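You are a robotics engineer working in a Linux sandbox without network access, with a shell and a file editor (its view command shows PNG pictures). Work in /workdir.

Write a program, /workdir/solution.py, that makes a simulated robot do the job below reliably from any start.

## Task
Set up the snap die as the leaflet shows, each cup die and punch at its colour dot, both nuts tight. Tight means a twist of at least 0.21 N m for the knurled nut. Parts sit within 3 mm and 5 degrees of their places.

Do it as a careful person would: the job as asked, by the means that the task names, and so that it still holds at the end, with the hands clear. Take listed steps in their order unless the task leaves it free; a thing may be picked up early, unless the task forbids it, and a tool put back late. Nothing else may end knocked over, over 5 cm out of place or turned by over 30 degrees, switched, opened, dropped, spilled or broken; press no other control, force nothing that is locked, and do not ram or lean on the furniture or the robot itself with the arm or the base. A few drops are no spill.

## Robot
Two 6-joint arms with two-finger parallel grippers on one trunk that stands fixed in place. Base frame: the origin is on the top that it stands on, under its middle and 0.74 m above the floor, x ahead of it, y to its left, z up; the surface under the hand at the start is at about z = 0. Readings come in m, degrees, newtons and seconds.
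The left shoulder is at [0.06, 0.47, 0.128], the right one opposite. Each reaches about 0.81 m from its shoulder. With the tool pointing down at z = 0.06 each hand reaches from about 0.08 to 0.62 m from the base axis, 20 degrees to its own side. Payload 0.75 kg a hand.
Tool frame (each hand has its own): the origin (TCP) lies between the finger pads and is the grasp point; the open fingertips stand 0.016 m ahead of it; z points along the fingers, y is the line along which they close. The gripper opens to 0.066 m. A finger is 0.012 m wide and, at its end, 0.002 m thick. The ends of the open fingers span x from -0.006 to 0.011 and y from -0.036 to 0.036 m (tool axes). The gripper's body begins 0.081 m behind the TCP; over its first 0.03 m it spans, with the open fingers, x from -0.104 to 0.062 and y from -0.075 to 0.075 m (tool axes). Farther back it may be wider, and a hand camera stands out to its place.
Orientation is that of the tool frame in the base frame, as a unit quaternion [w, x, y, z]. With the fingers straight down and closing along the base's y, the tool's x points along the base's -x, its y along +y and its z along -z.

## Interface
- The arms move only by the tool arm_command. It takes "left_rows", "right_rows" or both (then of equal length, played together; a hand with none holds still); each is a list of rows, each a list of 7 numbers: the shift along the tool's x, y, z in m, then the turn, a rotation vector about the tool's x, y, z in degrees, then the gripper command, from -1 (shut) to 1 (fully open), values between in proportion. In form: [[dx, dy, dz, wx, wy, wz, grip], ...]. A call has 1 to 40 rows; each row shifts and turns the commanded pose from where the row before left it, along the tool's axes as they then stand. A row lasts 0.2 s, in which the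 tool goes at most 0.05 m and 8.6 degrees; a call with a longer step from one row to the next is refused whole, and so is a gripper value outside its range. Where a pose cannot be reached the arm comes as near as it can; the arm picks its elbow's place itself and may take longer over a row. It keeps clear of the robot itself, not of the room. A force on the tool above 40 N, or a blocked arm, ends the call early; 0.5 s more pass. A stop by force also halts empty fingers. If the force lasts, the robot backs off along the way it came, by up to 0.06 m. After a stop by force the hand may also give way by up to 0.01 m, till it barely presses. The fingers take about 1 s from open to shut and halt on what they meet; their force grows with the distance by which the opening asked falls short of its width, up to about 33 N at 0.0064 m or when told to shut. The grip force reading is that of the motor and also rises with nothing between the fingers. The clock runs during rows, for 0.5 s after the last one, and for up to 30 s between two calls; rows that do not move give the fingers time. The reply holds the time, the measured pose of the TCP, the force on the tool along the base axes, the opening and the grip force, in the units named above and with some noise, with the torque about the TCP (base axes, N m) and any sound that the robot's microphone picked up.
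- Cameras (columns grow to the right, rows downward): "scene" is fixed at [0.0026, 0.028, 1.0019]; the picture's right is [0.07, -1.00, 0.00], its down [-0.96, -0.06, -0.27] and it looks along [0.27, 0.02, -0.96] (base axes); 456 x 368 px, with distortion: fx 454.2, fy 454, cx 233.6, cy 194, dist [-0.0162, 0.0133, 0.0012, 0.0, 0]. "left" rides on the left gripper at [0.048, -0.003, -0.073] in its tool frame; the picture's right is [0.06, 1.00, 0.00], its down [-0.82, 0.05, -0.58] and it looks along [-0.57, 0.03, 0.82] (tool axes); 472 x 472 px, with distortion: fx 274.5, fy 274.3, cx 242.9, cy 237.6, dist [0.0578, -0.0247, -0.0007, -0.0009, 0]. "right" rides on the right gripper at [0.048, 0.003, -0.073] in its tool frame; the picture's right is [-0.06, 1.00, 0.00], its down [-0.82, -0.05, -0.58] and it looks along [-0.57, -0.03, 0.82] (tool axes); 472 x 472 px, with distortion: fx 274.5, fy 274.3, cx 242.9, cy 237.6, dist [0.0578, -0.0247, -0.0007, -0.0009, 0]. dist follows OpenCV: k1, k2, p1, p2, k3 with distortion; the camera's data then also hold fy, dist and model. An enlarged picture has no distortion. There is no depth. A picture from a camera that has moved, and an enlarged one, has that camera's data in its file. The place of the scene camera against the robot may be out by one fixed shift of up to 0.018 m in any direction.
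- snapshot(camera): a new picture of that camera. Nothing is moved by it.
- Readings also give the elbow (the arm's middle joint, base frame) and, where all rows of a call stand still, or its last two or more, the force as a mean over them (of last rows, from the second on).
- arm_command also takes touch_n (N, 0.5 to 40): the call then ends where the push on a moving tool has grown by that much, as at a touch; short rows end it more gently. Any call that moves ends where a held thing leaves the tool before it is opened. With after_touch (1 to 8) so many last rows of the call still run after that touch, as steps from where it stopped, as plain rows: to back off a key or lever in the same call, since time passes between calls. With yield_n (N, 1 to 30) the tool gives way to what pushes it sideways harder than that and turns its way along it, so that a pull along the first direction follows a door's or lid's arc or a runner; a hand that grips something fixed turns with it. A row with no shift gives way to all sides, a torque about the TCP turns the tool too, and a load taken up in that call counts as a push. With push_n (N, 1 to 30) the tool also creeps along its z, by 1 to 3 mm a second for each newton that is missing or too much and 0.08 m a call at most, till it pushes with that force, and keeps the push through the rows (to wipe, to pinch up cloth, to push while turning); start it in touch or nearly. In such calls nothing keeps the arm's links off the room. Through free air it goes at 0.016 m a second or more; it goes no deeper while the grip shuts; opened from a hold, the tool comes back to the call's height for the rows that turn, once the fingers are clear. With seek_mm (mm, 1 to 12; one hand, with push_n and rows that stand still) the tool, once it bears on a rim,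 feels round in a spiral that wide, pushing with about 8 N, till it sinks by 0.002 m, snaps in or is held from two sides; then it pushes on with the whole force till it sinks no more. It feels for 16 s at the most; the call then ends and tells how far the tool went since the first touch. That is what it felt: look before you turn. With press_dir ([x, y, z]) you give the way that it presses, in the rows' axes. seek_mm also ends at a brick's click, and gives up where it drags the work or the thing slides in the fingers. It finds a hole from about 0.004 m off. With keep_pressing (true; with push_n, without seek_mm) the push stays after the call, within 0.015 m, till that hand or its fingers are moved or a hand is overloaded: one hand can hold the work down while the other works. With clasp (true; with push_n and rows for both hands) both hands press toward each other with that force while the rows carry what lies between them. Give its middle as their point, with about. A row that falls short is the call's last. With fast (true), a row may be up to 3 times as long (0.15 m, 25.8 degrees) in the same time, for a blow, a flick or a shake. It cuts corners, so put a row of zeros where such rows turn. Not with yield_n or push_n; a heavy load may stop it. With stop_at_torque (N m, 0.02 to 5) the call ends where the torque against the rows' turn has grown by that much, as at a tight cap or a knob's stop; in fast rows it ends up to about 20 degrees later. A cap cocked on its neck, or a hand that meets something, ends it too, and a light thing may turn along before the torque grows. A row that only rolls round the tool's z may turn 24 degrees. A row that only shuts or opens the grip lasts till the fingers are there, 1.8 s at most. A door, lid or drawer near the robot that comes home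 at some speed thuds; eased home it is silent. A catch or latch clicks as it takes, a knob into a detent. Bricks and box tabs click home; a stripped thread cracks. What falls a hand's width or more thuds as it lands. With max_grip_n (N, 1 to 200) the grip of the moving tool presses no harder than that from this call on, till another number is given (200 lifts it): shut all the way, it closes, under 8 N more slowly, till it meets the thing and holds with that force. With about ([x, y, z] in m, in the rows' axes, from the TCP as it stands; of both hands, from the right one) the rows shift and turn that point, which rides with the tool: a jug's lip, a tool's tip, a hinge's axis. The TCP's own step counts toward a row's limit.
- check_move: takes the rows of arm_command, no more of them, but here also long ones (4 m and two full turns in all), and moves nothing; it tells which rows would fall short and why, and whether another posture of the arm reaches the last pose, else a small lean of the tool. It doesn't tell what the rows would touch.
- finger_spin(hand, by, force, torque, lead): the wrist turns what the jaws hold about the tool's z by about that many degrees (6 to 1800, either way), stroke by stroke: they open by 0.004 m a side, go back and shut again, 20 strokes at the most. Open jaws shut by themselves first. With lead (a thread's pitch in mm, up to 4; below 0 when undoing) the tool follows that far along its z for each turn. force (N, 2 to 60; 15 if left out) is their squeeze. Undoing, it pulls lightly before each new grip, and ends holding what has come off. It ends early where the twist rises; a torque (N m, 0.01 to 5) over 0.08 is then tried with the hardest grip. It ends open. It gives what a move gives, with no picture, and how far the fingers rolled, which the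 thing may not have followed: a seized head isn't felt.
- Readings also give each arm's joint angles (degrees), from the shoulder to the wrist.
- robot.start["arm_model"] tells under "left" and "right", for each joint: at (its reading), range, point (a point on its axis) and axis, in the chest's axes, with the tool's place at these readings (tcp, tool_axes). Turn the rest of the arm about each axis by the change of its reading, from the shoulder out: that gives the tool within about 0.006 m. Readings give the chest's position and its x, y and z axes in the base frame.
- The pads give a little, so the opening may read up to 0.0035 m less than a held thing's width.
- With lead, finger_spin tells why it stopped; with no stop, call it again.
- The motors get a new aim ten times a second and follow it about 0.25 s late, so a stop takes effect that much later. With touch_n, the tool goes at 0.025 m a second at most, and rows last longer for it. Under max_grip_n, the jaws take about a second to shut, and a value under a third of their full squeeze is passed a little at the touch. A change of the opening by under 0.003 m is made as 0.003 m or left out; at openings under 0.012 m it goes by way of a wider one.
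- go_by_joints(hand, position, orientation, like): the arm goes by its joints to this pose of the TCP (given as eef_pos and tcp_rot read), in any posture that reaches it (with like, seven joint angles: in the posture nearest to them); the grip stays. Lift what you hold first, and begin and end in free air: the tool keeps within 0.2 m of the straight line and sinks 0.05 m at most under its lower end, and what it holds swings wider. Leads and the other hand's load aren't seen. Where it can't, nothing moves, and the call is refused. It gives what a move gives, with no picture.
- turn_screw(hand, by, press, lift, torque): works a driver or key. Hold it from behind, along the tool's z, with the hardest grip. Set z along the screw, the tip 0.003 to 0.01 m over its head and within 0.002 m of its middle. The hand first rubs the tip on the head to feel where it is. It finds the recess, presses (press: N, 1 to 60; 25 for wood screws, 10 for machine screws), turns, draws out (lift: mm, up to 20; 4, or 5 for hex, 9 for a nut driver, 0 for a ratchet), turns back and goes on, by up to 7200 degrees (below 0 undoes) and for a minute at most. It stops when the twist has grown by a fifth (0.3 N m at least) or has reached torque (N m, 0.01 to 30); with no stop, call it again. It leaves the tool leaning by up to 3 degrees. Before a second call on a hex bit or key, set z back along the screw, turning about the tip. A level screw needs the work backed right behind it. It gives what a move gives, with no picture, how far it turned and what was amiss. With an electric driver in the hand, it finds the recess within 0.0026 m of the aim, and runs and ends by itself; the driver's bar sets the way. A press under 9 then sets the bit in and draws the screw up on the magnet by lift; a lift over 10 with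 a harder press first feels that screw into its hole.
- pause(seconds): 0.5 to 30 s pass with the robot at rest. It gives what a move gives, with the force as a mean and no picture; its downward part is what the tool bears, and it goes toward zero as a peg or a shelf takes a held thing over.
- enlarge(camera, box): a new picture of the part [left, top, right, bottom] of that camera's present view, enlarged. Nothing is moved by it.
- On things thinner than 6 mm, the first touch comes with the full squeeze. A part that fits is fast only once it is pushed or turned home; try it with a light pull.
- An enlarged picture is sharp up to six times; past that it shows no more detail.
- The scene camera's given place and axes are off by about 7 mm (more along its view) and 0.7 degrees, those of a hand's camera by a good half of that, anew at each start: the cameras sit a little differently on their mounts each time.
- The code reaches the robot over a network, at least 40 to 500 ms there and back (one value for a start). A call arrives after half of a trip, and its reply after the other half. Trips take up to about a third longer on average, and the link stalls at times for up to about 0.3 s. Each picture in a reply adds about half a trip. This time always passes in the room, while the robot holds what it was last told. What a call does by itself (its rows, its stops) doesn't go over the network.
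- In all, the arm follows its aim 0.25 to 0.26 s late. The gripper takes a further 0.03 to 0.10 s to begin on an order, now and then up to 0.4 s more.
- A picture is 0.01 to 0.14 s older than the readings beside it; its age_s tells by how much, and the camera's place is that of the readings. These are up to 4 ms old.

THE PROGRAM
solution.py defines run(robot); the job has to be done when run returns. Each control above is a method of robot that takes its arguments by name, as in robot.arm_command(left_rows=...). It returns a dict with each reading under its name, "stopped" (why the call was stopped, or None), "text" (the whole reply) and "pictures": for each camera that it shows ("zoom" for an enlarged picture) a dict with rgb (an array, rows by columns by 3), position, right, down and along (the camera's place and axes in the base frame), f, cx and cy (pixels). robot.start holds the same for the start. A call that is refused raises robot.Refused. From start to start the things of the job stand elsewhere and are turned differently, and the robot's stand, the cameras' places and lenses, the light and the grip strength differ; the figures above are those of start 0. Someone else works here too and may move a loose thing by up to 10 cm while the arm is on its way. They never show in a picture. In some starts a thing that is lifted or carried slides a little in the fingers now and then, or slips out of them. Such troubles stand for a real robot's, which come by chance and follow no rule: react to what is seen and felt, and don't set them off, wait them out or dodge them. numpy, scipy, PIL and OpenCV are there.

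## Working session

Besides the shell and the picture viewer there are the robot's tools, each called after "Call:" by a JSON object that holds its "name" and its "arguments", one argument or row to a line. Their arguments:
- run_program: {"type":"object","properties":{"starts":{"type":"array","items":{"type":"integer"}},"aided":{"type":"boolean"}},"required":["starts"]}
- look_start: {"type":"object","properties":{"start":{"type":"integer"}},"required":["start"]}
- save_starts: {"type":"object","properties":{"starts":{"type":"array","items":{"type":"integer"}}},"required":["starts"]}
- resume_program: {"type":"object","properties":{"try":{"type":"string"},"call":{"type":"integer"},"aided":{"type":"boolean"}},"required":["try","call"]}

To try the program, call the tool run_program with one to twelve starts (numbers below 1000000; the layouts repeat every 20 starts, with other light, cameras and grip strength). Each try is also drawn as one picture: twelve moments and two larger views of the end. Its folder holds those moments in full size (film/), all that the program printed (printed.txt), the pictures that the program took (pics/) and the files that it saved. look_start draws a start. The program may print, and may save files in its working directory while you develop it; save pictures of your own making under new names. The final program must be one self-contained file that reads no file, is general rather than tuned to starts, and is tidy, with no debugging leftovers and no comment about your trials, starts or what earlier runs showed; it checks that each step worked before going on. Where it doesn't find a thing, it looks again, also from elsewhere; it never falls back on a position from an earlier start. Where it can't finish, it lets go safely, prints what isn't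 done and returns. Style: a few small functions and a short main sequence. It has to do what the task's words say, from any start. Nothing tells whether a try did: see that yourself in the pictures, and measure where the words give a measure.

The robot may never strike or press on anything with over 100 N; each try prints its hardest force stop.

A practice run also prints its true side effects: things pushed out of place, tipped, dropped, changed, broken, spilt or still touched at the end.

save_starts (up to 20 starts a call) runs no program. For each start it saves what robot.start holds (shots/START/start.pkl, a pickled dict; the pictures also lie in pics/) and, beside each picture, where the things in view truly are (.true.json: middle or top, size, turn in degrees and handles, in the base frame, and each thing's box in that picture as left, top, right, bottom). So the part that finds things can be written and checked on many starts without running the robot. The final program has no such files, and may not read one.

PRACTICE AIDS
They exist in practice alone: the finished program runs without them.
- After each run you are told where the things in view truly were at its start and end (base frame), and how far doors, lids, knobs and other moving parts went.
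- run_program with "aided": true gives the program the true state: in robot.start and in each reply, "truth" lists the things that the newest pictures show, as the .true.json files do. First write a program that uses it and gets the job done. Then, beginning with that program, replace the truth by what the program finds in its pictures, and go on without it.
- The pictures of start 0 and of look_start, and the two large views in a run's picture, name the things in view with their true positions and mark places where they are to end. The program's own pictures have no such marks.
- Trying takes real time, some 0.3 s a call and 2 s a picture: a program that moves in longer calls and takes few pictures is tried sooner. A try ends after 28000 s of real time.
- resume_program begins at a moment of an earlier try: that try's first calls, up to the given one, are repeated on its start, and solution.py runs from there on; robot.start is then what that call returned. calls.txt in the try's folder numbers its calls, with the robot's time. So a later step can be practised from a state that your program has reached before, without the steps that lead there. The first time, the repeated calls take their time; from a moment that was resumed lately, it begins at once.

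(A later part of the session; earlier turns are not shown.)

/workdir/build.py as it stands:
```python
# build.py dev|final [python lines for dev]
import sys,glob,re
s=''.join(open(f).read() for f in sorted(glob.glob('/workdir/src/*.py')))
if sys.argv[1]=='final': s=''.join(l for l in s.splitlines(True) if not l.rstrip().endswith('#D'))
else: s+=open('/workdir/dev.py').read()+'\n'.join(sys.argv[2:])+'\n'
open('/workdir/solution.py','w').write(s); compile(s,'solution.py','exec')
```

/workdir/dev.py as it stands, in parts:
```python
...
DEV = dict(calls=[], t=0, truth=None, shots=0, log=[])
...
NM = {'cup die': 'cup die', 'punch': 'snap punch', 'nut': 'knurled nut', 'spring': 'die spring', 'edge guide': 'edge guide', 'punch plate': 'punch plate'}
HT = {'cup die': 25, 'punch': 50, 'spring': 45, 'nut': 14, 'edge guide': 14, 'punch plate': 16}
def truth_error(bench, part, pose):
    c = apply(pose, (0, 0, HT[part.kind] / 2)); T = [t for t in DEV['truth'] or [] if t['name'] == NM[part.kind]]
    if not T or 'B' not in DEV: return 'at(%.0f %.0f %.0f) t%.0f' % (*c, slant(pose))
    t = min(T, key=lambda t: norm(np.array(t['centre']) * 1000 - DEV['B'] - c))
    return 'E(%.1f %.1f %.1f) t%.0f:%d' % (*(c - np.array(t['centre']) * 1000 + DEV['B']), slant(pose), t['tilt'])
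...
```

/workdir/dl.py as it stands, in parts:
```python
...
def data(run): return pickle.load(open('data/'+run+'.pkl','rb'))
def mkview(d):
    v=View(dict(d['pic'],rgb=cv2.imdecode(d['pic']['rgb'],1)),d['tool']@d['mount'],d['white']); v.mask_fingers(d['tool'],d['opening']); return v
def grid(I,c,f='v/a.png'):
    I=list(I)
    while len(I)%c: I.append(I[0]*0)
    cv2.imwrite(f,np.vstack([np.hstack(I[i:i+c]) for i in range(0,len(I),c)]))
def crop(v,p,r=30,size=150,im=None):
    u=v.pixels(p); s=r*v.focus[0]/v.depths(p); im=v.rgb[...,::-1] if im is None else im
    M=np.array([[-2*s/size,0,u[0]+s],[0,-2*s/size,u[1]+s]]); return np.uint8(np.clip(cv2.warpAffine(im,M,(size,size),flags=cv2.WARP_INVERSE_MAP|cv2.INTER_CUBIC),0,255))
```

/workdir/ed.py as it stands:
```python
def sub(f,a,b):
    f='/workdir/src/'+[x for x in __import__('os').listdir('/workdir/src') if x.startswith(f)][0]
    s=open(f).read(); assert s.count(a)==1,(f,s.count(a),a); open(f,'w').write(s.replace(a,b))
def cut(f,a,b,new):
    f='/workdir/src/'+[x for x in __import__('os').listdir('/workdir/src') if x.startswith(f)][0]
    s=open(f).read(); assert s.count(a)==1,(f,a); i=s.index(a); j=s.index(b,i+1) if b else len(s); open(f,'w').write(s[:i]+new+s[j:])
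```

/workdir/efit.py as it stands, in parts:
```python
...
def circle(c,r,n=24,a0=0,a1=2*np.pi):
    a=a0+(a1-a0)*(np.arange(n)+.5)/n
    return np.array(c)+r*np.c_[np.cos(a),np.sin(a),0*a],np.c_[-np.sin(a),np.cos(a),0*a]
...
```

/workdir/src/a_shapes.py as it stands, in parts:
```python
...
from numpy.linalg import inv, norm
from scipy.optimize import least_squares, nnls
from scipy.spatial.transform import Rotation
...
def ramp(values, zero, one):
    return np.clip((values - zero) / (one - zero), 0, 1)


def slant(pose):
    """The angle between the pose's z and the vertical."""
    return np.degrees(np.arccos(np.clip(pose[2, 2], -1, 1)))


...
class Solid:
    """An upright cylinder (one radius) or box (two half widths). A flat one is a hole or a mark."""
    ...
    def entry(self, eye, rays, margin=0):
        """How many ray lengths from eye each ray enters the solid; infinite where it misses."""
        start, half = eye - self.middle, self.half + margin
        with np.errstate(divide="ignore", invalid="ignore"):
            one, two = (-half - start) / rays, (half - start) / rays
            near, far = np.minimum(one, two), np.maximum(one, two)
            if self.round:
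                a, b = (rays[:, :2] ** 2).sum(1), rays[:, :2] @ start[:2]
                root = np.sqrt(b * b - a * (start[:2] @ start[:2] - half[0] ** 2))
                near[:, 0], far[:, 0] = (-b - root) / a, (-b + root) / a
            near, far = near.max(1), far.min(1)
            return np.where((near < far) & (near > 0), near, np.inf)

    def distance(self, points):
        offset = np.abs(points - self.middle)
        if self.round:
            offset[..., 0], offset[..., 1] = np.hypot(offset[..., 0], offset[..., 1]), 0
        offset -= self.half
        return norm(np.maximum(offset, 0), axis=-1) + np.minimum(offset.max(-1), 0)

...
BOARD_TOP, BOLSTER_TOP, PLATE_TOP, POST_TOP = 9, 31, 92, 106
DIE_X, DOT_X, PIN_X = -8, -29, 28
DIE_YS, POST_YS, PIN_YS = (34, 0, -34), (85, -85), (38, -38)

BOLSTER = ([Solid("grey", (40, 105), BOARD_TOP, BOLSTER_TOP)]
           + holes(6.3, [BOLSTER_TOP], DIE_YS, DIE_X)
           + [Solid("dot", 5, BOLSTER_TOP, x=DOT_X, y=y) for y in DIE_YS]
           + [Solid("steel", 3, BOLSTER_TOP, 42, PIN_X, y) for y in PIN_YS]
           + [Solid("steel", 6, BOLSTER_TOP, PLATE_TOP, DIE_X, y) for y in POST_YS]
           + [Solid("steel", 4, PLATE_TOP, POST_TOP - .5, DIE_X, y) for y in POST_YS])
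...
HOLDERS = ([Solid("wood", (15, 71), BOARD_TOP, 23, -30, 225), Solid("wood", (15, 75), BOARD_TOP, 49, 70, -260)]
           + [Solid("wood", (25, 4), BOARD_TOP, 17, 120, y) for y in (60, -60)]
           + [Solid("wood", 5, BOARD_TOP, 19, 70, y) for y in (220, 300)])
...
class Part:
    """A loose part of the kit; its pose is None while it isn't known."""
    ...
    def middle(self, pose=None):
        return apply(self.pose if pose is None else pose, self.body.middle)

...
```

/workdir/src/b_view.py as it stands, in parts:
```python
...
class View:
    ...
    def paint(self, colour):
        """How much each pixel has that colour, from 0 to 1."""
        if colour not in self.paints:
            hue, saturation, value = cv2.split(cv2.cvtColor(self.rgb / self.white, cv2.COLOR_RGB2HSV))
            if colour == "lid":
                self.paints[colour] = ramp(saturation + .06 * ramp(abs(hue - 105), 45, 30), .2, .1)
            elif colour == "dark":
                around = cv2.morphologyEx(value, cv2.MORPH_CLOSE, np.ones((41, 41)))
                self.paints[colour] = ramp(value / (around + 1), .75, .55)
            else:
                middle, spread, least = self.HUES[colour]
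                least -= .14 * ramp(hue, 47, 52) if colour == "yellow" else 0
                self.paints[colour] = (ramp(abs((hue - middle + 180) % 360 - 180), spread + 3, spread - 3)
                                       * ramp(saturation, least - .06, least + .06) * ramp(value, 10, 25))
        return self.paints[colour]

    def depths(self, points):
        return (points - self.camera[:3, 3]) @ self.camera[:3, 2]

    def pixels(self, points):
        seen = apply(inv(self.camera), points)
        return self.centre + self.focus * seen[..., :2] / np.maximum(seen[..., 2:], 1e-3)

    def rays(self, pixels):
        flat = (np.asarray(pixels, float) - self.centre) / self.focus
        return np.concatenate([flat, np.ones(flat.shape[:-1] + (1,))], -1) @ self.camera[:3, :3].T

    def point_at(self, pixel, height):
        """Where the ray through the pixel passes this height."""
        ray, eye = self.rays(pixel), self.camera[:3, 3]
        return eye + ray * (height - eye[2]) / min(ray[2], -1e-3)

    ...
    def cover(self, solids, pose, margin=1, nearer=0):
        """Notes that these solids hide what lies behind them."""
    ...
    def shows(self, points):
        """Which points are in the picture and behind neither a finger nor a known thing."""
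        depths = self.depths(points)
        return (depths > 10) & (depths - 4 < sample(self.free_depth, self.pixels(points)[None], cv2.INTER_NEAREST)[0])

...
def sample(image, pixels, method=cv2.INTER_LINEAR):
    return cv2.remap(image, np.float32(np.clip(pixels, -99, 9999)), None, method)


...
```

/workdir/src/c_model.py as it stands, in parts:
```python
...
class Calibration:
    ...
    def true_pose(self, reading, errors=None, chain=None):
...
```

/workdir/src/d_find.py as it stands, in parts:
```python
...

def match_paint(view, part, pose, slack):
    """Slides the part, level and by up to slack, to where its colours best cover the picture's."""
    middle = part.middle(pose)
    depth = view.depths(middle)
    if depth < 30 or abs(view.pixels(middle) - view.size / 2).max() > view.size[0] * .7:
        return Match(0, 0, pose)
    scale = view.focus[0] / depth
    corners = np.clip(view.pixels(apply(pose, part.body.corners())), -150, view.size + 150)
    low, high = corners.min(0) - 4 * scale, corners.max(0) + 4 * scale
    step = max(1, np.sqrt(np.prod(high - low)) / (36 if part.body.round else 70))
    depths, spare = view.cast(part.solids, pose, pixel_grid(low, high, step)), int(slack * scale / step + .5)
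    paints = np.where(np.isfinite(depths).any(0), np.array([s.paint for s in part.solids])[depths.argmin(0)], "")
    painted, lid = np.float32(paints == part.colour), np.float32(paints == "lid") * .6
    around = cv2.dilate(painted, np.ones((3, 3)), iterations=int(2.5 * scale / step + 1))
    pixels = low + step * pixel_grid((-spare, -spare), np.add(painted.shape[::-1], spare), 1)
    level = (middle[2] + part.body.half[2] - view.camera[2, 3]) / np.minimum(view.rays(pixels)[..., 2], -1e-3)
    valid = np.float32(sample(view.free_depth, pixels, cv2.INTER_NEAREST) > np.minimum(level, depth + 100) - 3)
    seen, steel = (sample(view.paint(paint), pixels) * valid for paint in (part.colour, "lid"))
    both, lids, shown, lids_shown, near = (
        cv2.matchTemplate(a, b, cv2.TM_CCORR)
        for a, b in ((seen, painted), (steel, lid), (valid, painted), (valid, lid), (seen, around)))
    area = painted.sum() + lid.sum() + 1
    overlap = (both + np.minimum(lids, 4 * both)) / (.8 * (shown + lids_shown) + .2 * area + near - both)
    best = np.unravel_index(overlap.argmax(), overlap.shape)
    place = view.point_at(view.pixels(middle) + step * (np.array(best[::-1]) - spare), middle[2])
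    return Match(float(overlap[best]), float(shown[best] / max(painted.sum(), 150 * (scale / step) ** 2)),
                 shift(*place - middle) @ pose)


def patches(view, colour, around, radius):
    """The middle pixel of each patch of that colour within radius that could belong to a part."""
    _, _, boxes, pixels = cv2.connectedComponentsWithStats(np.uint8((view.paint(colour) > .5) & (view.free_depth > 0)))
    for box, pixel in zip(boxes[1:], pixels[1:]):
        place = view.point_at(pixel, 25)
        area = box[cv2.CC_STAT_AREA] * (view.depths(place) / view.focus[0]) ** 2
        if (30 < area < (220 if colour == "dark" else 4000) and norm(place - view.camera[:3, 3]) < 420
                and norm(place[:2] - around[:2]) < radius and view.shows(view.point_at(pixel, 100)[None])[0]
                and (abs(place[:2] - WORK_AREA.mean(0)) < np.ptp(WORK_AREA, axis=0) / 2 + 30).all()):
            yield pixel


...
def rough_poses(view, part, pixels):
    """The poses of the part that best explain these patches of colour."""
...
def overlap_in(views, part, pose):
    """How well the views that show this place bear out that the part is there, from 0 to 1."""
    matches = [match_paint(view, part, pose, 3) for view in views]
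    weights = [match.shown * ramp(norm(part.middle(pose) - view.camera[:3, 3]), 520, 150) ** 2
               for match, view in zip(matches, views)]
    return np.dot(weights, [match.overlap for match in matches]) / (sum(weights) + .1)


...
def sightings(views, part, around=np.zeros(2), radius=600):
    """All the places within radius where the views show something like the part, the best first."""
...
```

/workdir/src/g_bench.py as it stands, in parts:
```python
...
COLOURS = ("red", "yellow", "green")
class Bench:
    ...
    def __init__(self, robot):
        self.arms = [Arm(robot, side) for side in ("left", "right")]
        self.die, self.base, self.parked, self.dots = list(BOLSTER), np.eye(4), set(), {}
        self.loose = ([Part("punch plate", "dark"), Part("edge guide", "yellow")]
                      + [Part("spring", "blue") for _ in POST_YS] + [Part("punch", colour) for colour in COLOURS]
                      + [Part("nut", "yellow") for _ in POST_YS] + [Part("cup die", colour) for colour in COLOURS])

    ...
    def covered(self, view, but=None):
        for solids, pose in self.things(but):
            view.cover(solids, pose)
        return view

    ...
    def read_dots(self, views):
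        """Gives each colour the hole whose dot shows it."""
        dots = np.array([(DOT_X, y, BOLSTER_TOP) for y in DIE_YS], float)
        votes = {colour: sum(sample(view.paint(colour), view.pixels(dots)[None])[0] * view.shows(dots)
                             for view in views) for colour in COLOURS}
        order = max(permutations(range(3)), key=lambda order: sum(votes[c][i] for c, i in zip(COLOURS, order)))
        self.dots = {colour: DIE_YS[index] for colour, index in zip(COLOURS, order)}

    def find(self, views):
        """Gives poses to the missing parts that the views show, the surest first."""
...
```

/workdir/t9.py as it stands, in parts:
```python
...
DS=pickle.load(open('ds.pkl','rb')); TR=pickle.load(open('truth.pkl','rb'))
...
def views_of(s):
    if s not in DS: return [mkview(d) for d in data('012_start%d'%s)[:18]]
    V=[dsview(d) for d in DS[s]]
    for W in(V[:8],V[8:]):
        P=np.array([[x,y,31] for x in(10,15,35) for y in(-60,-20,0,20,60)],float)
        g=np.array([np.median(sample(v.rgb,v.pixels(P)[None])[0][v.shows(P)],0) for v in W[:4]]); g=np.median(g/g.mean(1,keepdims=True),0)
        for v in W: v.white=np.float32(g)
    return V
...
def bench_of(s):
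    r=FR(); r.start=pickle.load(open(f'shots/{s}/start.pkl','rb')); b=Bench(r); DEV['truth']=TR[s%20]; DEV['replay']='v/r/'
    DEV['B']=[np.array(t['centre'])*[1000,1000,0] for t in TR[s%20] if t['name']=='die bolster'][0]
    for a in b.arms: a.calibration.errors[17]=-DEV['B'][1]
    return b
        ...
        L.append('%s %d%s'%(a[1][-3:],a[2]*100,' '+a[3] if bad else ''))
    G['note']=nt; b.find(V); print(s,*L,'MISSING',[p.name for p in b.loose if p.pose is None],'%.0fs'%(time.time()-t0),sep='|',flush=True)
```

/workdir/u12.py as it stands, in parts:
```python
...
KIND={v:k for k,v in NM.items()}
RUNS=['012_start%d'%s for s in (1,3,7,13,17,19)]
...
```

```bash
cd /workdir; pkill -f t9.py; cat u12.py dl.py rp.py sh.py ed.py | cut -c1-240; cat > t10.py <<'E'
from t9 import *
s=int(sys.argv[1]); name=sys.argv[2]
b=bench_of(s); V=views_of(s); V=[b.covered(v) for v in V]
part=[p for p in b.loose if p.name==name][0]
for t in TR[s%20]:
    if t['name']==NM[part.kind]: print(np.array(t['centre'])*1000-DEV['B'],t['tilt'],t.get('colour'))
t0=time.time()
for i,v in enumerate(V):
    px=list(patches(v,part.colour,np.zeros(2),600))
    for p in px:
        ms=list(rough_poses(v,part,[p]))
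        print(i,p.round(),v.point_at(p,25).round(),[(round(m.overlap,2),round(slant(m.pose)),part.middle(m.pose).round().tolist()) for m in ms if m.overlap>.2])
print(time.time()-t0)
for sg in sightings(V,part)[:8]: print(round(sg.score,2),truth_error(b,part,sg.pose),overlap_in(V,part,sg.pose))
E
python t10.py 3 'green punch'
```

```text
from dl import *
KIND={v:k for k,v in NM.items()}
RUNS=['012_start%d'%s for s in (1,3,7,13,17,19)]
def true_pose(t):
    k=KIND[t['name']]; return shift(*t['c'])@turn(z=t['yaw']+90)@shift(z=-HT[k]/2)
if __name__=='__main__':
  S={}
  for rn in RUNS:
    for d in data(rn):
        if d['tag'] not in('learn','inspect','track','seated'): continue
        v=mkview(d); v.cover(BOLSTER+HOLDERS,np.eye(4)); hsv=cv2.cvtColor(v.rgb/v.white,cv2.COLOR_RGB2HSV)
        for t in d['truth']:
            if t['name'] not in KIND or t['tilt']>1 or t['name']=='punch plate' or not v.shows(t['c'][None]+(0,0,6))[0] or v.depths(t['c'])>260: continue
            p=Part(KIND[t['name']],'c'); P=true_pose(t); u=v.pixels(apply(P,p.body.corners())); g=pixel_grid(np.clip(u.min(0),0,470),np.clip(u.max(0),1,471),2)
            if g.size<20: continue
            D=v.cast(p.solids,P,g); m=(D.argmin(0)==0)&np.isfinite(D[0])&(sample(v.free_depth,g,0)>D[0]-3); m=cv2.erode(np.uint8(m),np.ones((3,3)))>0
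            if m.sum()<10: continue
            x=sample(hsv,g,0)[m]; h=np.median((x[:,0]+20)%360)-20; col='red' if h<20 else 'yellow' if h<80 else 'green' if h<180 else 'blue'
            S.setdefault((p.kind,col),[]).append(x[np.random.choice(len(x),40)])
        g=np.random.rand(300,3)*(300,760,0)+(-120,-380,9); g=g[v.shows(g)&(v.depths(g)<300)]
        if len(g): S.setdefault(('board',''),[]).append(sample(hsv,v.pixels(g)[None],0)[0])
        g=np.random.rand(300,3)*(100,760,0)+(-240,-380,0); g=g[v.shows(g)&(v.depths(g)<300)]
        if len(g): S.setdefault(('table',''),[]).append(sample(hsv,v.pixels(g)[None],0)[0])
  for k,L in sorted(S.items()):
    x=np.vstack(L); x[:,0]=(x[:,0]+20)%360-20; x[:,1]*=100; print(k,len(L),*[np.percentile(x[:,j],(2,10,50,90,98)).round().astype(int) for j in range(3)])
  pickle.dump(S,open('hsv.pkl','wb'))
  im=np.full((500,1000,3),255,np.uint8)
  for k,c in [(('board',''),(160,160,160)),(('table',''),(200,220,200)),(('nut','yellow'),(0,0,255)),(('edge guide','yellow'),(255,0,0)),(('punch','yellow'),(0,180,0)),(('cup die','yellow'),(0,0,0)),(('punch','red'),(200,0,200)),(('cup die'
    x=np.vstack(S[k]); x=x[np.random.choice(len(x),6000 if k[0]=='board' else 1200)]
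    for h,s,_ in x: cv2.circle(im,(int(((h+20)%360)*5),int(500-s*500)),1,c,-1)
  for h in range(0,180,10): cv2.line(im,((h+20)*5,0),((h+20)*5,500),(220,220,220)); cv2.putText(im,str(h),((h+20)*5,495),0,.4,0)
  for s in range(1,10): cv2.line(im,(0,s*50),(1000,s*50),(220,220,220))
  cv2.imwrite('v/a.png',im)
import rp,pickle,numpy as np,cv2,sys,time
G=rp.source(); globals().update(G)
def data(run): return pickle.load(open('data/'+run+'.pkl','rb'))
def mkview(d):
    v=View(dict(d['pic'],rgb=cv2.imdecode(d['pic']['rgb'],1)),d['tool']@d['mount'],d['white']); v.mask_fingers(d['tool'],d['opening']); return v
def grid(I,c,f='v/a.png'):
    I=list(I)
    while len(I)%c: I.append(I[0]*0)
    cv2.imwrite(f,np.vstack([np.hstack(I[i:i+c]) for i in range(0,len(I),c)]))
def crop(v,p,r=30,size=150,im=None):
    u=v.pixels(p); s=r*v.focus[0]/v.depths(p); im=v.rgb[...,::-1] if im is None else im
    M=np.array([[-2*s/size,0,u[0]+s],[0,-2*s/size,u[1]+s]]); return np.uint8(np.clip(cv2.warpAffine(im,M,(size,size),flags=cv2.WARP_INVERSE_MAP|cv2.INTER_CUBIC),0,255))
# import rp; rp.load(run, ncalls) -> replays and exposes everything in rp.G
import sys,glob,pickle,os,cv2
def source(extra=''):
    G={}
    s=''.join(open(f).read() for f in sorted(glob.glob('/workdir/src/*.py')))+open('/workdir/dev.py').read()+extra
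    open('/workdir/v/replay_src.py','w').write(s); exec(compile(s,'/workdir/v/replay_src.py','exec'),G); return G
class End(BaseException): pass
def decode(r): return dict(r,pictures={c:dict(p,rgb=cv2.imdecode(p['rgb'],1)) for c,p in r['pictures'].items()})
def load(run,N,quiet=True):
    G=source(); st,calls=pickle.load(open(run+'/calls.pkl','rb'))
    os.system('rm -rf /workdir/v/r; mkdir -p /workdir/v/r'); G['DEV']['replay']='/workdir/v/r/'
    if quiet: G['note']=lambda *a,**k:None
    class R:
        Refused=type('Refused',(Exception,),{}); start=st; i=0
        def __getattr__(s,name):
            def call(**k):
                if s.i>=min(N,len(calls)): raise End()
                n,_,r=calls[s.i]
                if n!=name: print('diverged at',s.i,n,name); raise End()
                s.i+=1; return decode(r)
            return call
    try: G['run'](R())
    except End: pass
    G['calls']=calls; G['bench']=G['DEV']['bench']; return G
# sh.py folder regex [cols] [size] : montage of dev shots
import sys,glob,re,cv2,numpy as np
F=[f for d in sys.argv[1].split(',') for f in sorted(glob.glob(d+'/s0*.jpg')+glob.glob(d+'/s1*.jpg')) if re.search(sys.argv[2],f.split('/')[-1])]; c=int(sys.argv[3]) if len(sys.argv)>3 else 6; z=int(sys.argv[4]) if len(sys.argv)>4 else 300
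I=[cv2.resize(cv2.imread(f),(z,z),interpolation=cv2.INTER_AREA) for f in F]
while len(I)%c: I.append(I[0]*0)
cv2.imwrite('/workdir/v/a.png',np.vstack([np.hstack(I[i:i+c]) for i in range(0,len(I),c)])); print(len(F))
def sub(f,a,b):
    f='/workdir/src/'+[x for x in __import__('os').listdir('/workdir/src') if x.startswith(f)][0]
    s=open(f).read(); assert s.count(a)==1,(f,s.count(a),a); open(f,'w').write(s.replace(a,b))
def cut(f,a,b,new):
    f='/workdir/src/'+[x for x in __import__('os').listdir('/workdir/src') if x.startswith(f)][0]
    s=open(f).read(); assert s.count(a)==1,(f,a); i=s.index(a); j=s.index(b,i+1) if b else len(s); open(f,'w').write(s[:i]+new+s[j:])
[  74. -366.   34.] 0 None
[  66. -162.   34.] 0 None
[ 107. -238.   34.] 0 None
0 [159. 259.] [-28. -40.  25.] []
1 [260. 259.] [-33. -39.  25.] []
2 [200. 215.] [-30. -40.  25.] []
3 [115. 130.] [-29. -37.  25.] [(0.2, 0, [-32.0, -29.0, 54.0]), (0.25, 83, [-31.0, -33.0, 42.0]), (0.25, 83, [-29.0, -35.0, 42.0])]
6 [331. 171.] [-94. 309.  25.] [(0.28, 0, [-103.0, 305.0, 54.0]), (0.49, 83, [-82.0, 312.0, 20.0]), (0.48, 83, [-84.0, 315.0, 20.0])]
7 [150.  84.] [-84. 317.  25.] [(0.22, 0, [-79.0, 329.0, 54.0]), (0.32, 180, [-92.0, 306.0, 14.0]), (0.29, 83, [-84.0, 317.0, 20.0])]
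8 [260. 176.] [-28. -32.  25.] [(0.21, 83, [-29.0, -32.0, 42.0])]
9 [276. 231.] [-32. -31.  25.] [(0.24, 83, [-18.0, -45.0, 42.0]), (0.25, 83, [-18.0, -43.0, 42.0])]
10 [281. 151.] [-29. -31.  25.] [(0.21, 0, [-32.0, -40.0, 54.0]), (0.25, 83, [-27.0, -46.0, 42.0]), (0.24, 83, [-29.0, -47.0, 42.0])]
11 [296. 111.] [-29. -33.  25.] [(0.22, 0, [-31.0, -31.0, 54.0]), (0.27, 83, [-31.0, -39.0, 42.0]), (0.27, 83, [-29.0, -36.0, 42.0])]
11 [144. 345.] [ 211. -154.   25.] []
13 [158. 206.] [-26. -28.  25.] [(0.22, 83, [-29.0, -49.0, 42.0]), (0.21, 83, [-28.0, -48.0, 42.0])]
14 [ 31. 185.] [ -55. -420.   25.] [(0.56, 0, [-59.0, -398.0, 45.0]), (0.48, 83, [-61.0, -418.0, 11.0]), (0.45, 83, [-60.0, -419.0, 11.0])]
15 [85. 18.] [  89. -397.   25.] []
1.728727102279663
0.25 E(-133.4 -32.0 -9.1) t6:0 0.32440087816551105
0.22 E(-151.8 494.5 -17.3) t78:0 0.2894758938908628
0.19 E(-151.8 -50.4 -21.9) t83:0 0.18618256488602225
0.19 E(-166.2 492.7 -16.9) t77:0 0.2731458366539991
0.16 E(-115.9 -53.8 -24.8) t84:0 0.1836580526661184
0.15 E(-158.9 466.3 -0.6) t177:0 0.18569853642190629
```

```bash
cd /workdir; cat > t11.py <<'E'
from t9 import *
s=int(sys.argv[1]); b=bench_of(s); V=views_of(s); print(s in DS,len(V))
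I=[]
for i in map(int,sys.argv[2:]):
    v=b.covered(V[i]); im=np.uint8(v.rgb[...,::-1]).copy(); im[v.free_depth==0]//=2
    for t in TR[s%20]:
        if t['name'] in KIND:
            c=np.array(t['centre'])*1000-DEV['B']; cv2.circle(im,tuple(np.int32(np.clip(v.pixels(c),-99,999))),3,(255,0,255),-1)
    I.append(im[::-1,::-1].copy())
grid(I,3)
E
python t11.py 3 9 11 12 13 14 15
```

```text
True 16
```

View /workdir/v/a.png

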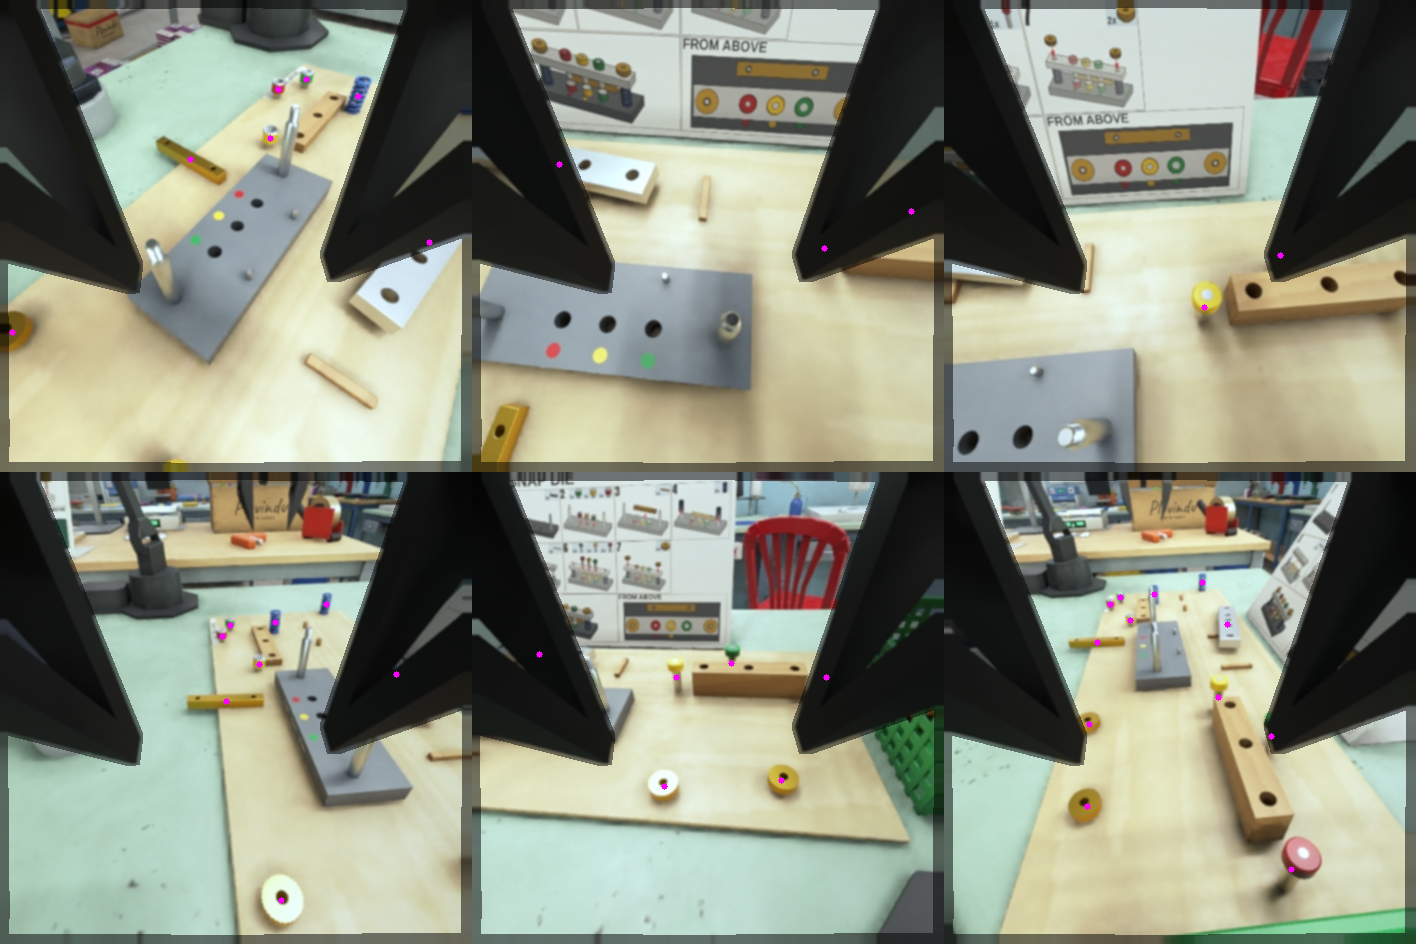

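```bash
cd /workdir; python t10.py 3 'red punch' | cut -c1-200 | tail -12; cat > t12.py <<'E'
from t9 import *
V=views_of(3)
for i,(x,y) in((12,(282-12,900-472)),(13,(663-472-9,785-472)),(15,(1301-944-10,857-472)),(13,(100,300)),(13,(300,260))):
    v=V[i]; print(v.rgb[471-y,471-x],v.white,cv2.cvtColor(v.rgb/v.white,cv2.COLOR_RGB2HSV)[471-y,471-x]*(1,100,1))
d=data(RUNS[0]); print(d[30].keys(),[(x['tag']) for x in d[18:40]], d[30]['truth'][0])
E
python t12.py
```

```text
11 [390. 121.] [-29.  37.  25.] [(0.23, 83, [-31.0, 31.0, 42.0]), (0.23, 83, [-31.0, 22.0, 42.0])]
11 [198. 349.] [212. -96.  25.] [(0.36, 0, [198.0, -95.0, 54.0]), (0.3, 0, [206.0, -96.0, 45.0])]
15 [120.  81.] [  83. -359.   25.] [(0.35, 0, [75.0, -366.0, 54.0]), (0.47, 180, [89.0, -351.0, 14.0]), (0.42, 83, [81.0, -352.0, 20.0])]
1.8424944877624512
0.33 E(1.2 -0.6 1.0) t1:0 0.30431059700549956
0.28 E(-8.6 22.0 -16.5) t75:0 0.37344977570589727
0.27 E(12.6 14.5 -0.0) t172:0 0.39876564202707515
0.22 E(133.5 67.2 -0.1) t4:0 0.29276673324063124
0.2 E(-180.7 408.8 0.3) t176:0 0.23772260268653286
0.19 E(-170.8 420.4 0.4) t172:0 0.24395089096873876
0.19 E(-162.3 443.5 -19.0) t75:0 0.27204027457006097
0.17 E(-116.2 202.1 6.9) t85:0 0.20062653387275012
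[203.6 197.8 158.6] [0.9 1.  1.1] [ 40.3  31.1 218.1]
[186.1 217.3 202.7] [0.9 1.  1.1] [100.9  10.8 215.2]
[213.4 148.9 153.3] [0.9 1.  1.1] [  1.6  36.5 228.6]
[180.  212.1 195. ] [0.9 1.  1.1] [100.8  12.1 210.1]
[94.6 98.  95. ] [0.9 1.  1.1] [ 37.8  11.2 101.3]
dict_keys(['i', 'tag', 'side', 'pic', 'tool', 'mount', 'white', 'opening', 'truth']) ['inspect', 'track', 'inhand', 'inhand', 'inhand', 'inhand', 'seated', 'inspect', 'track', 'inhand', 'inhand', 'seated', 'inspect', 'track', 'inhand', 'inhand', 'inhand', 'inhand', 'seated', 'inspect', 'track', 'inhand'] {'name': 'cup die', 'c': array([-8., 34., 33.]), 'tilt': 0, 'yaw': -42.0, 'size': [0.02, 0.02, 0.025]}
```

```bash
cd /workdir; cat > t12.py <<'E'
from t9 import *
V=views_of(3)
for i,(x,y) in((13,(282-12,900-472)),(14,(663-472-9,785-472)),(14,(100,300)),(13,(300,360)),(9,(60,440)),(11,(100,180))):
    v=V[i]; print(v.rgb[471-y,471-x],v.white,cv2.cvtColor(v.rgb/v.white,cv2.COLOR_RGB2HSV)[471-y,471-x]*(1,100,1))
# scores of true poses in all survey/close views
R=[]
for rn in RUNS:
    for d in data(rn):
        if d['tag'] not in('learn','inspect','track'): continue
        v=mkview(d); v.cover(BOLSTER+HOLDERS,np.eye(4))
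        for t in d['truth']:
            if t['name'] not in KIND or t['tilt']>1 or t['name']=='punch plate' or not v.shows(t['c'][None]+(0,0,6))[0] or v.depths(t['c'])>230 or abs(t['c'][2]-HT[KIND[t['name']]]/2-9)>2: continue
            k=KIND[t['name']]; cols=COLOURS if k in('punch','cup die') else ['blue'] if k=='spring' else ['yellow']
            m,c=max(((match_paint(v,Part(k,c),true_pose(t),4),c) for c in cols),key=lambda x:x[0].overlap)
            if m.shown>.8: R.append((m.overlap,k,c,rn,crop(v,t['c'],40,130)))
for k in HT:
    o=[r[0] for r in R if r[1]==k]
    if o: print(k,len(o),np.percentile(o,(0,3,10,25,50,90))*100)
R.sort(key=lambda r:r[0]); I=[]
for r in R[:40]:
    im=r[4].copy(); cv2.putText(im,'%d %s'%(r[0]*100,r[3][9:]),(2,12),0,.45,(0,0,255),1); I.append(im)
grid(I,10)
E
python t12.py
```

```text
[235.1 254.1 231.5] [0.9 1.  1.1] [ 59.5  13.  251.8]
[245.2 254.7 254.8] [0.9 1.  1.1] [ 30.8   8.1 262.6]
[223.8 226.1 191.1] [0.9 1.  1.1] [ 43.9  24.5 239.7]
[216.  217.3 182.8] [0.9 1.  1.1] [ 43.3  25.2 231.4]
[231.2 229.8 186.6] [0.9 1.  1.1] [ 43.   28.6 247.7]
[50.6 49.8 43.7] [0.9 1.  1.1] [37.  23.7 54.2]
cup die 41 [67.9 77.  79.9 82.  83.9 87.1]
punch 64 [52.3 57.4 74.7 79.8 83.8 88. ]
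spring 44 [61.2 63.7 66.1 71.5 74.8 85. ]
nut 91 [11.9 20.7 48.3 84.4 87.5 90.3]
edge guide 12 [43.5 43.8 45.6 72.6 84.5 89.6]
```

View /workdir/v/a.png

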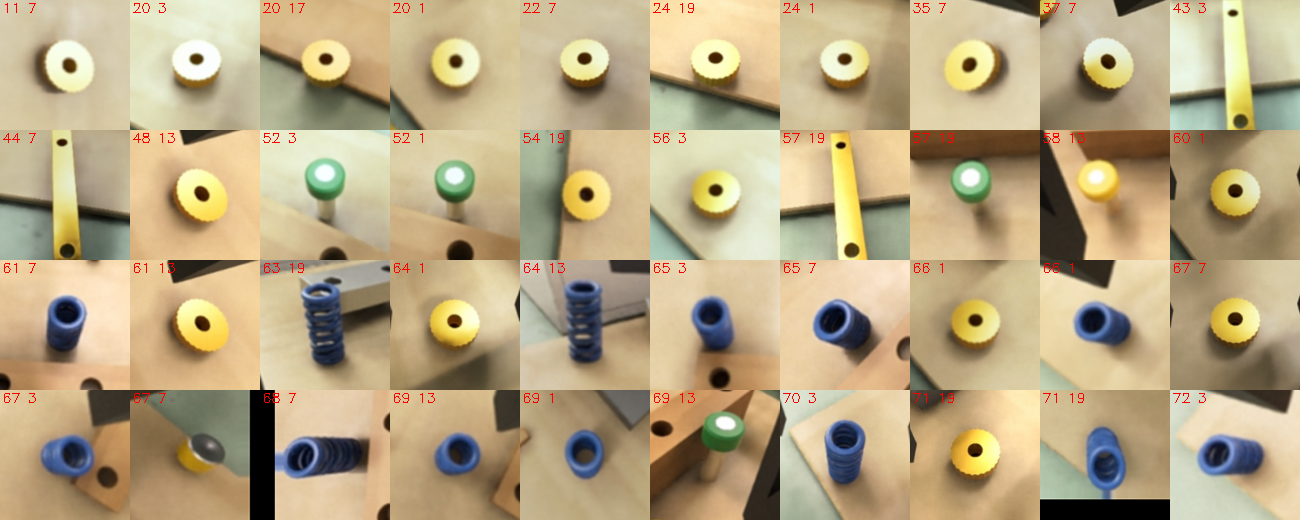

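```bash
cd /workdir; python - <<'E'
from ed import *
sub('b','''            else:
                middle, spread, least = self.HUES[colour]
                least -= .14 * ramp(hue, 47, 52) if colour == "yellow" else 0
''','''            elif colour == "brass":
                green = self.rgb[..., 1]
                glare = (ramp(cv2.morphologyEx(green, cv2.MORPH_TOPHAT, np.ones((91, 91))), 12, 24)
                         * ramp(green - np.percentile(green, 80), 8, 20) * ramp(green, 185, 205))
                self.paints[colour] = np.maximum(self.paint("yellow"), .85 * glare * ramp(abs(hue - 55), 32, 22))
            else:
                middle, spread, least = self.HUES[colour]
                least -= .14 * ramp(hue, 47, 52) if colour == "yellow" else 0
                least -= .14 * ramp(abs((hue + 180) % 360 - 180), 14, 9)
''')
sub('g','Part("edge guide", "yellow")','Part("edge guide", "brass")')
sub('g','Part("nut", "yellow")','Part("nut", "brass")')
E
sed -i "s/else \['yellow'\]/else ['brass']/" t12.py; python t12.py | tail -5; cp v/a.png v/b.png
cat > t13.py <<'E'
from t9 import *
I=[]; rng=np.random.default_rng(int(sys.argv[1]))
for s in (0,2,3,4,6,8,9,11,14,15,18,21,1,7,13,17,19):
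    V=views_of(s); b=bench_of(s)
    A=[]
    for v in V:
        b.covered(v); A.append((np.maximum(v.paint('brass')-v.paint('yellow'),0)*(v.free_depth>1000)).sum())
    v=V[int(np.argmax(A))]; im=np.uint8(v.rgb[...,::-1]).copy(); im[(v.paint('brass')-v.paint('yellow')>.5)&(v.free_depth>1000)]=(255,0,255)
    I.append(cv2.resize(im[::-1,::-1],(240,240),interpolation=cv2.INTER_AREA))
grid(I,6)
E
python t13.py 0
```

```text
cup die 41 [67.9 76.4 79.9 82.  84.  86.9]
punch 64 [52.3 57.4 74.8 79.8 83.2 88. ]
spring 44 [61.2 63.7 66.1 71.5 74.8 85. ]
nut 91 [35.8 69.7 78.2 85.2 87.6 90.3]
edge guide 12 [77.3 77.5 78.1 81.2 85.9 91.3]
```

View /workdir/v/a.png

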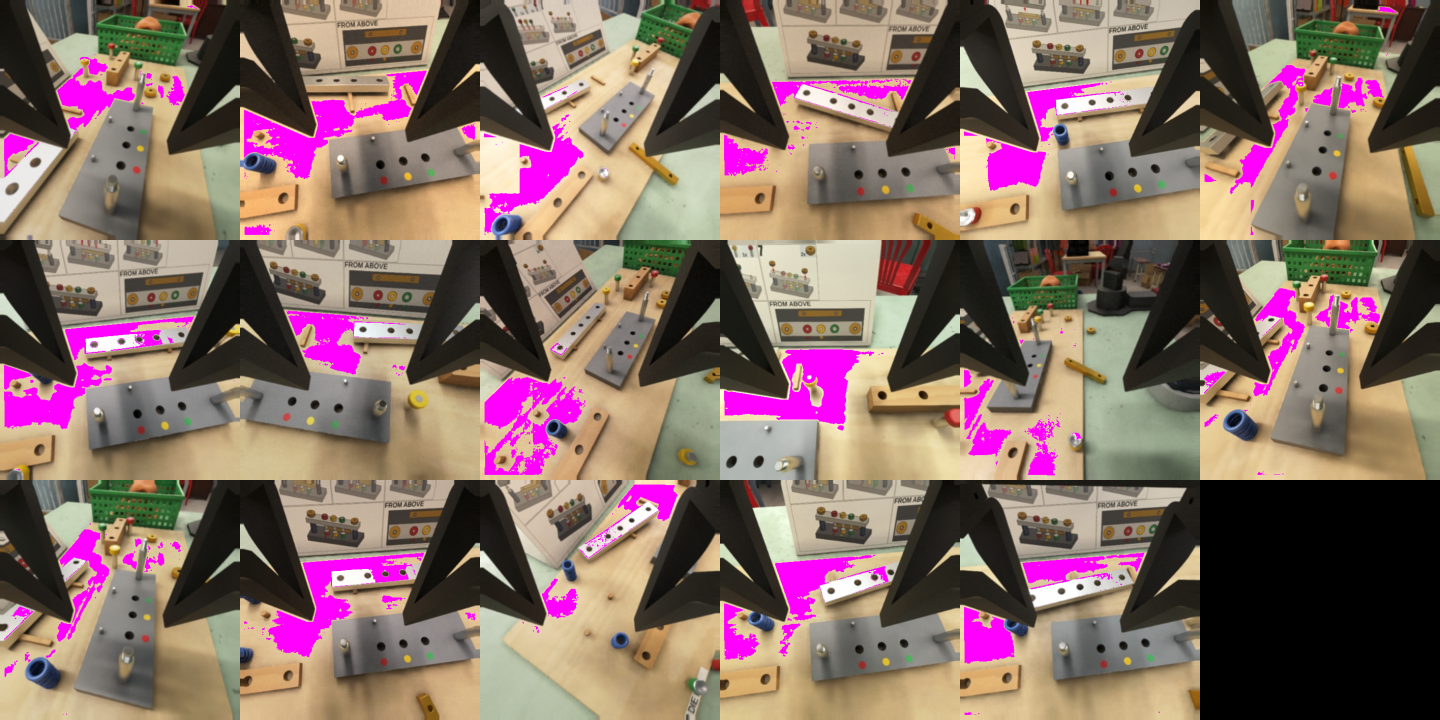

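```bash
cd /workdir; python - <<'E'
from ed import *
cut('b','''            elif colour == "brass":''','''            else:
                middle, spread''','')
sub('g','Part("edge guide", "brass")','Part("edge guide", "yellow")')
sub('g','Part("nut", "brass")','Part("nut", "yellow")')
sub('d','''    seen, steel = (sample(view.paint(paint), pixels) * valid for paint in (part.colour, "lid"))
''','''    seen, steel = (sample(view.paint(paint), pixels) * valid for paint in (part.colour, "lid"))
    if part.kind in ("nut", "edge guide"):
        seen = np.maximum(seen, .85 * glare(view, pixels) * valid)
''')
sub('d','''def match_paint(''','''def glare(view, pixels):
    """How much each pixel of a window outshines the window's rim, as polished brass may."""
    green = sample(view.rgb, pixels)[..., 1]
    rim = np.percentile(np.r_[green[0], green[-1], green[:, 0], green[:, -1]], 90)
    return ramp(green - max(float(rim), 185), 6, 18)


def match_paint(''')
E
sed -i "s/else \['brass'\]/else ['yellow']/" t12.py; python t12.py | tail -5; cat > t14.py <<'E'
from t9 import *
import cProfile,pstats
b=bench_of(18); V=views_of(18); G['note']=lambda *a,**k:None
cProfile.runctx('b.find(V)',globals(),locals(),'prof'); pstats.Stats('prof').sort_stats('cumtime').print_stats(22)
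E
python t14.py | cut -c1-150 | tail -28
```

```text
cup die 41 [67.9 76.4 79.9 82.  84.  86.9]
punch 64 [52.3 57.4 74.8 79.8 83.2 88. ]
spring 44 [61.2 63.7 66.1 71.5 74.8 85. ]
nut 91 [55.8 69.3 77.2 85.3 87.8 90.3]
edge guide 12 [77.6 77.9 78.6 80.  85.7 91.4]
   Ordered by: cumulative time
   List reduced from 248 to 22 due to restriction <22>

   ncalls  tottime  percall  cumtime  percall filename:lineno(function)
        1    0.000    0.000   99.030   99.030 {built-in method builtins.exec}
        1    0.000    0.000   99.030   99.030 <string>:1(<module>)
        1    0.001    0.001   99.030   99.030 /workdir/v/replay_src.py:1095(find)
       10    0.016    0.002   97.809    9.781 /workdir/v/replay_src.py:636(sightings)
    21367    3.119    0.000   86.142    0.004 /workdir/v/replay_src.py:539(match_paint)
     1133    0.021    0.000   63.582    0.056 /workdir/v/replay_src.py:596(rough_poses)
   112098    0.052    0.000   59.251    0.001 {built-in method builtins.sorted}
    13263    0.067    0.000   59.196    0.004 /workdir/v/replay_src.py:605(<genexpr>)
    20371    0.248    0.000   42.354    0.002 /workdir/v/replay_src.py:293(cast)
    93126    5.924    0.000   41.274    0.000 /workdir/v/replay_src.py:111(entry)
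   602939   35.641    0.000   35.641    0.000 {method 'reduce' of 'numpy.ufunc' objects}
   119754    0.043    0.000   28.744    0.000 /workdir/v/replay_src.py:559(<genexpr>)
    99795   28.701    0.000   28.701    0.000 {matchTemplate}
      463    0.050    0.000   24.226    0.052 /workdir/v/replay_src.py:624(overlap_in)
      448    0.005    0.000   23.569    0.053 /workdir/v/replay_src.py:632(rate)
   144773    0.072    0.000   16.531    0.000 {method 'max' of 'numpy.ndarray' objects}
   130466    0.061    0.000   16.499    0.000 {method 'min' of 'numpy.ndarray' objects}
      448    0.005    0.000   10.312    0.023 /workdir/v/replay_src.py:612(best_tilt)
     1030    0.556    0.001   10.283    0.010 /workdir/v/replay_src.py:369(fit_edges)
158668/72378    0.041    0.000    7.325    0.000 {built-in method builtins.max}
```

```bash
cd /workdir; python - <<'E'
from ed import *
cut('a','''        start, half = eye - self.middle, self.half + margin''','''    def distance(self, points):''','''        start, half, rays = eye - self.middle, self.half + margin, np.ascontiguousarray(rays.T)
        with np.errstate(divide="ignore", invalid="ignore"):
            one, two = (-half - start)[:, None] / rays, (half - start)[:, None] / rays
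            near, far = np.minimum(one, two), np.maximum(one, two)
            if self.round:
                a, b = rays[0] ** 2 + rays[1] ** 2, start[:2] @ rays[:2]
                root = np.sqrt(b * b - a * (start[:2] @ start[:2] - half[0] ** 2))
                near[0], far[0] = (-b - root) / a, (-b + root) / a
            near, far = near.max(0), far.min(0)
            return np.where((near < far) & (near > 0), near, np.inf)

''')
cut('d','''    both, lids, shown, lids_shown, near = (''','''    area = painted.sum()''','''    size = [next_fast_len(length, True) for length in valid.shape]
    pictures, shapes = rfft2(np.float32([seen, steel, valid]), size), rfft2([painted, lid, around], size).conj()
    sums = irfft2(pictures[[0, 1, 2, 2, 0]] * shapes[[0, 1, 0, 1, 2]], size)
    both, lids, shown, lids_shown, near = np.maximum(sums[:, :2 * spare + 1, :2 * spare + 1], 0)
''')
sub('a','from scipy.optimize','from scipy.fft import irfft2, next_fast_len, rfft2\nfrom scipy.optimize')
sub('d','''    paints = np.where(np.isfinite(depths).any(0), np.array([s.paint for s in part.solids])[depths.argmin(0)], "")
    painted, lid = np.float32(paints == part.colour), np.float32(paints == "lid") * .6
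''','''    front = depths <= depths.min(0, initial=1e6)
    painted, lid = (np.float32(front[[solid.paint == paint for solid in part.solids]].any(0)) * weight
                    for paint, weight in ((part.colour, 1), ("lid", .6)))
''')
sub('d','''    if depth < 30 or abs(''','''    if not 30 < depth < 520 or abs(''')
E
python t12.py | tail -5; python t14.py | cut -c1-150 | tail -24
```

```text
cup die 41 [67.9 76.4 79.9 82.  84.  86.9]
punch 64 [52.3 57.4 74.8 79.8 83.2 88. ]
spring 44 [61.2 63.7 66.1 71.5 74.8 85. ]
nut 91 [55.8 69.3 77.2 85.3 87.8 90.3]
edge guide 12 [77.6 77.9 78.6 80.  85.7 91.4]
        1    0.000    0.000   36.391   36.391 {built-in method builtins.exec}
        1    0.000    0.000   36.391   36.391 <string>:1(<module>)
        1    0.001    0.001   36.391   36.391 /workdir/v/replay_src.py:1098(find)
       10    0.015    0.002   35.979    3.598 /workdir/v/replay_src.py:639(sightings)
    21399    2.798    0.000   24.190    0.001 /workdir/v/replay_src.py:540(match_paint)
     1133    0.020    0.000   19.255    0.017 /workdir/v/replay_src.py:599(rough_poses)
   112254    0.049    0.000   17.963    0.000 {built-in method builtins.sorted}
    13263    0.063    0.000   17.911    0.001 /workdir/v/replay_src.py:608(<genexpr>)
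      450    0.004    0.000    9.937    0.022 /workdir/v/replay_src.py:615(best_tilt)
     1032    0.547    0.001    9.909    0.010 /workdir/v/replay_src.py:370(fit_edges)
158097/71807    0.039    0.000    6.983    0.000 {built-in method builtins.max}
      732    0.004    0.000    6.959    0.010 /workdir/v/replay_src.py:623(<genexpr>)
      465    0.047    0.000    6.590    0.014 /workdir/v/replay_src.py:627(overlap_in)
      450    0.004    0.000    6.426    0.014 /workdir/v/replay_src.py:635(rate)
    20084    0.239    0.000    6.022    0.000 /workdir/v/replay_src.py:294(cast)
     5595    0.215    0.000    5.766    0.001 /workdir/v/replay_src.py:342(visible_edges)
    91991    3.788    0.000    4.777    0.000 /workdir/v/replay_src.py:112(entry)
    30851    1.149    0.000    4.606    0.000 /workdir/v/replay_src.py:88(outline)
   127963    3.036    0.000    3.347    0.000 /workdir/v/replay_src.py:285(rays)
    90502    0.286    0.000    2.599    0.000 /workdir/v/replay_src.py:334(sample)
```

```bash
cd /workdir; python - <<'E'
from ed import *
sub('d','''        if (30 < area < (220 if colour == "dark" else 4000) and norm(place - view.camera[:3, 3]) < 420
''','''        if (30 < area < (220 if colour == "dark" else 4000) and norm(place - view.camera[:3, 3]) < 420
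                and norm(view.point_at(pixel, BOLSTER_TOP) - DOTS, axis=1).min() > 6
''')
sub('a','''
BOLSTER = ([Solid("grey"''','''DOTS = np.array([(DOT_X, y, BOLSTER_TOP) for y in DIE_YS], float)

BOLSTER = ([Solid("grey"''')
sub('g','''        dots = np.array([(DOT_X, y, BOLSTER_TOP) for y in DIE_YS], float)
''','')
sub('g','view.pixels(dots)[None])[0] * view.shows(dots)','view.pixels(DOTS)[None])[0] * view.shows(DOTS)')
E
python build.py dev 'DEV["stop"]="spring"'
```

```text
(no output)
```

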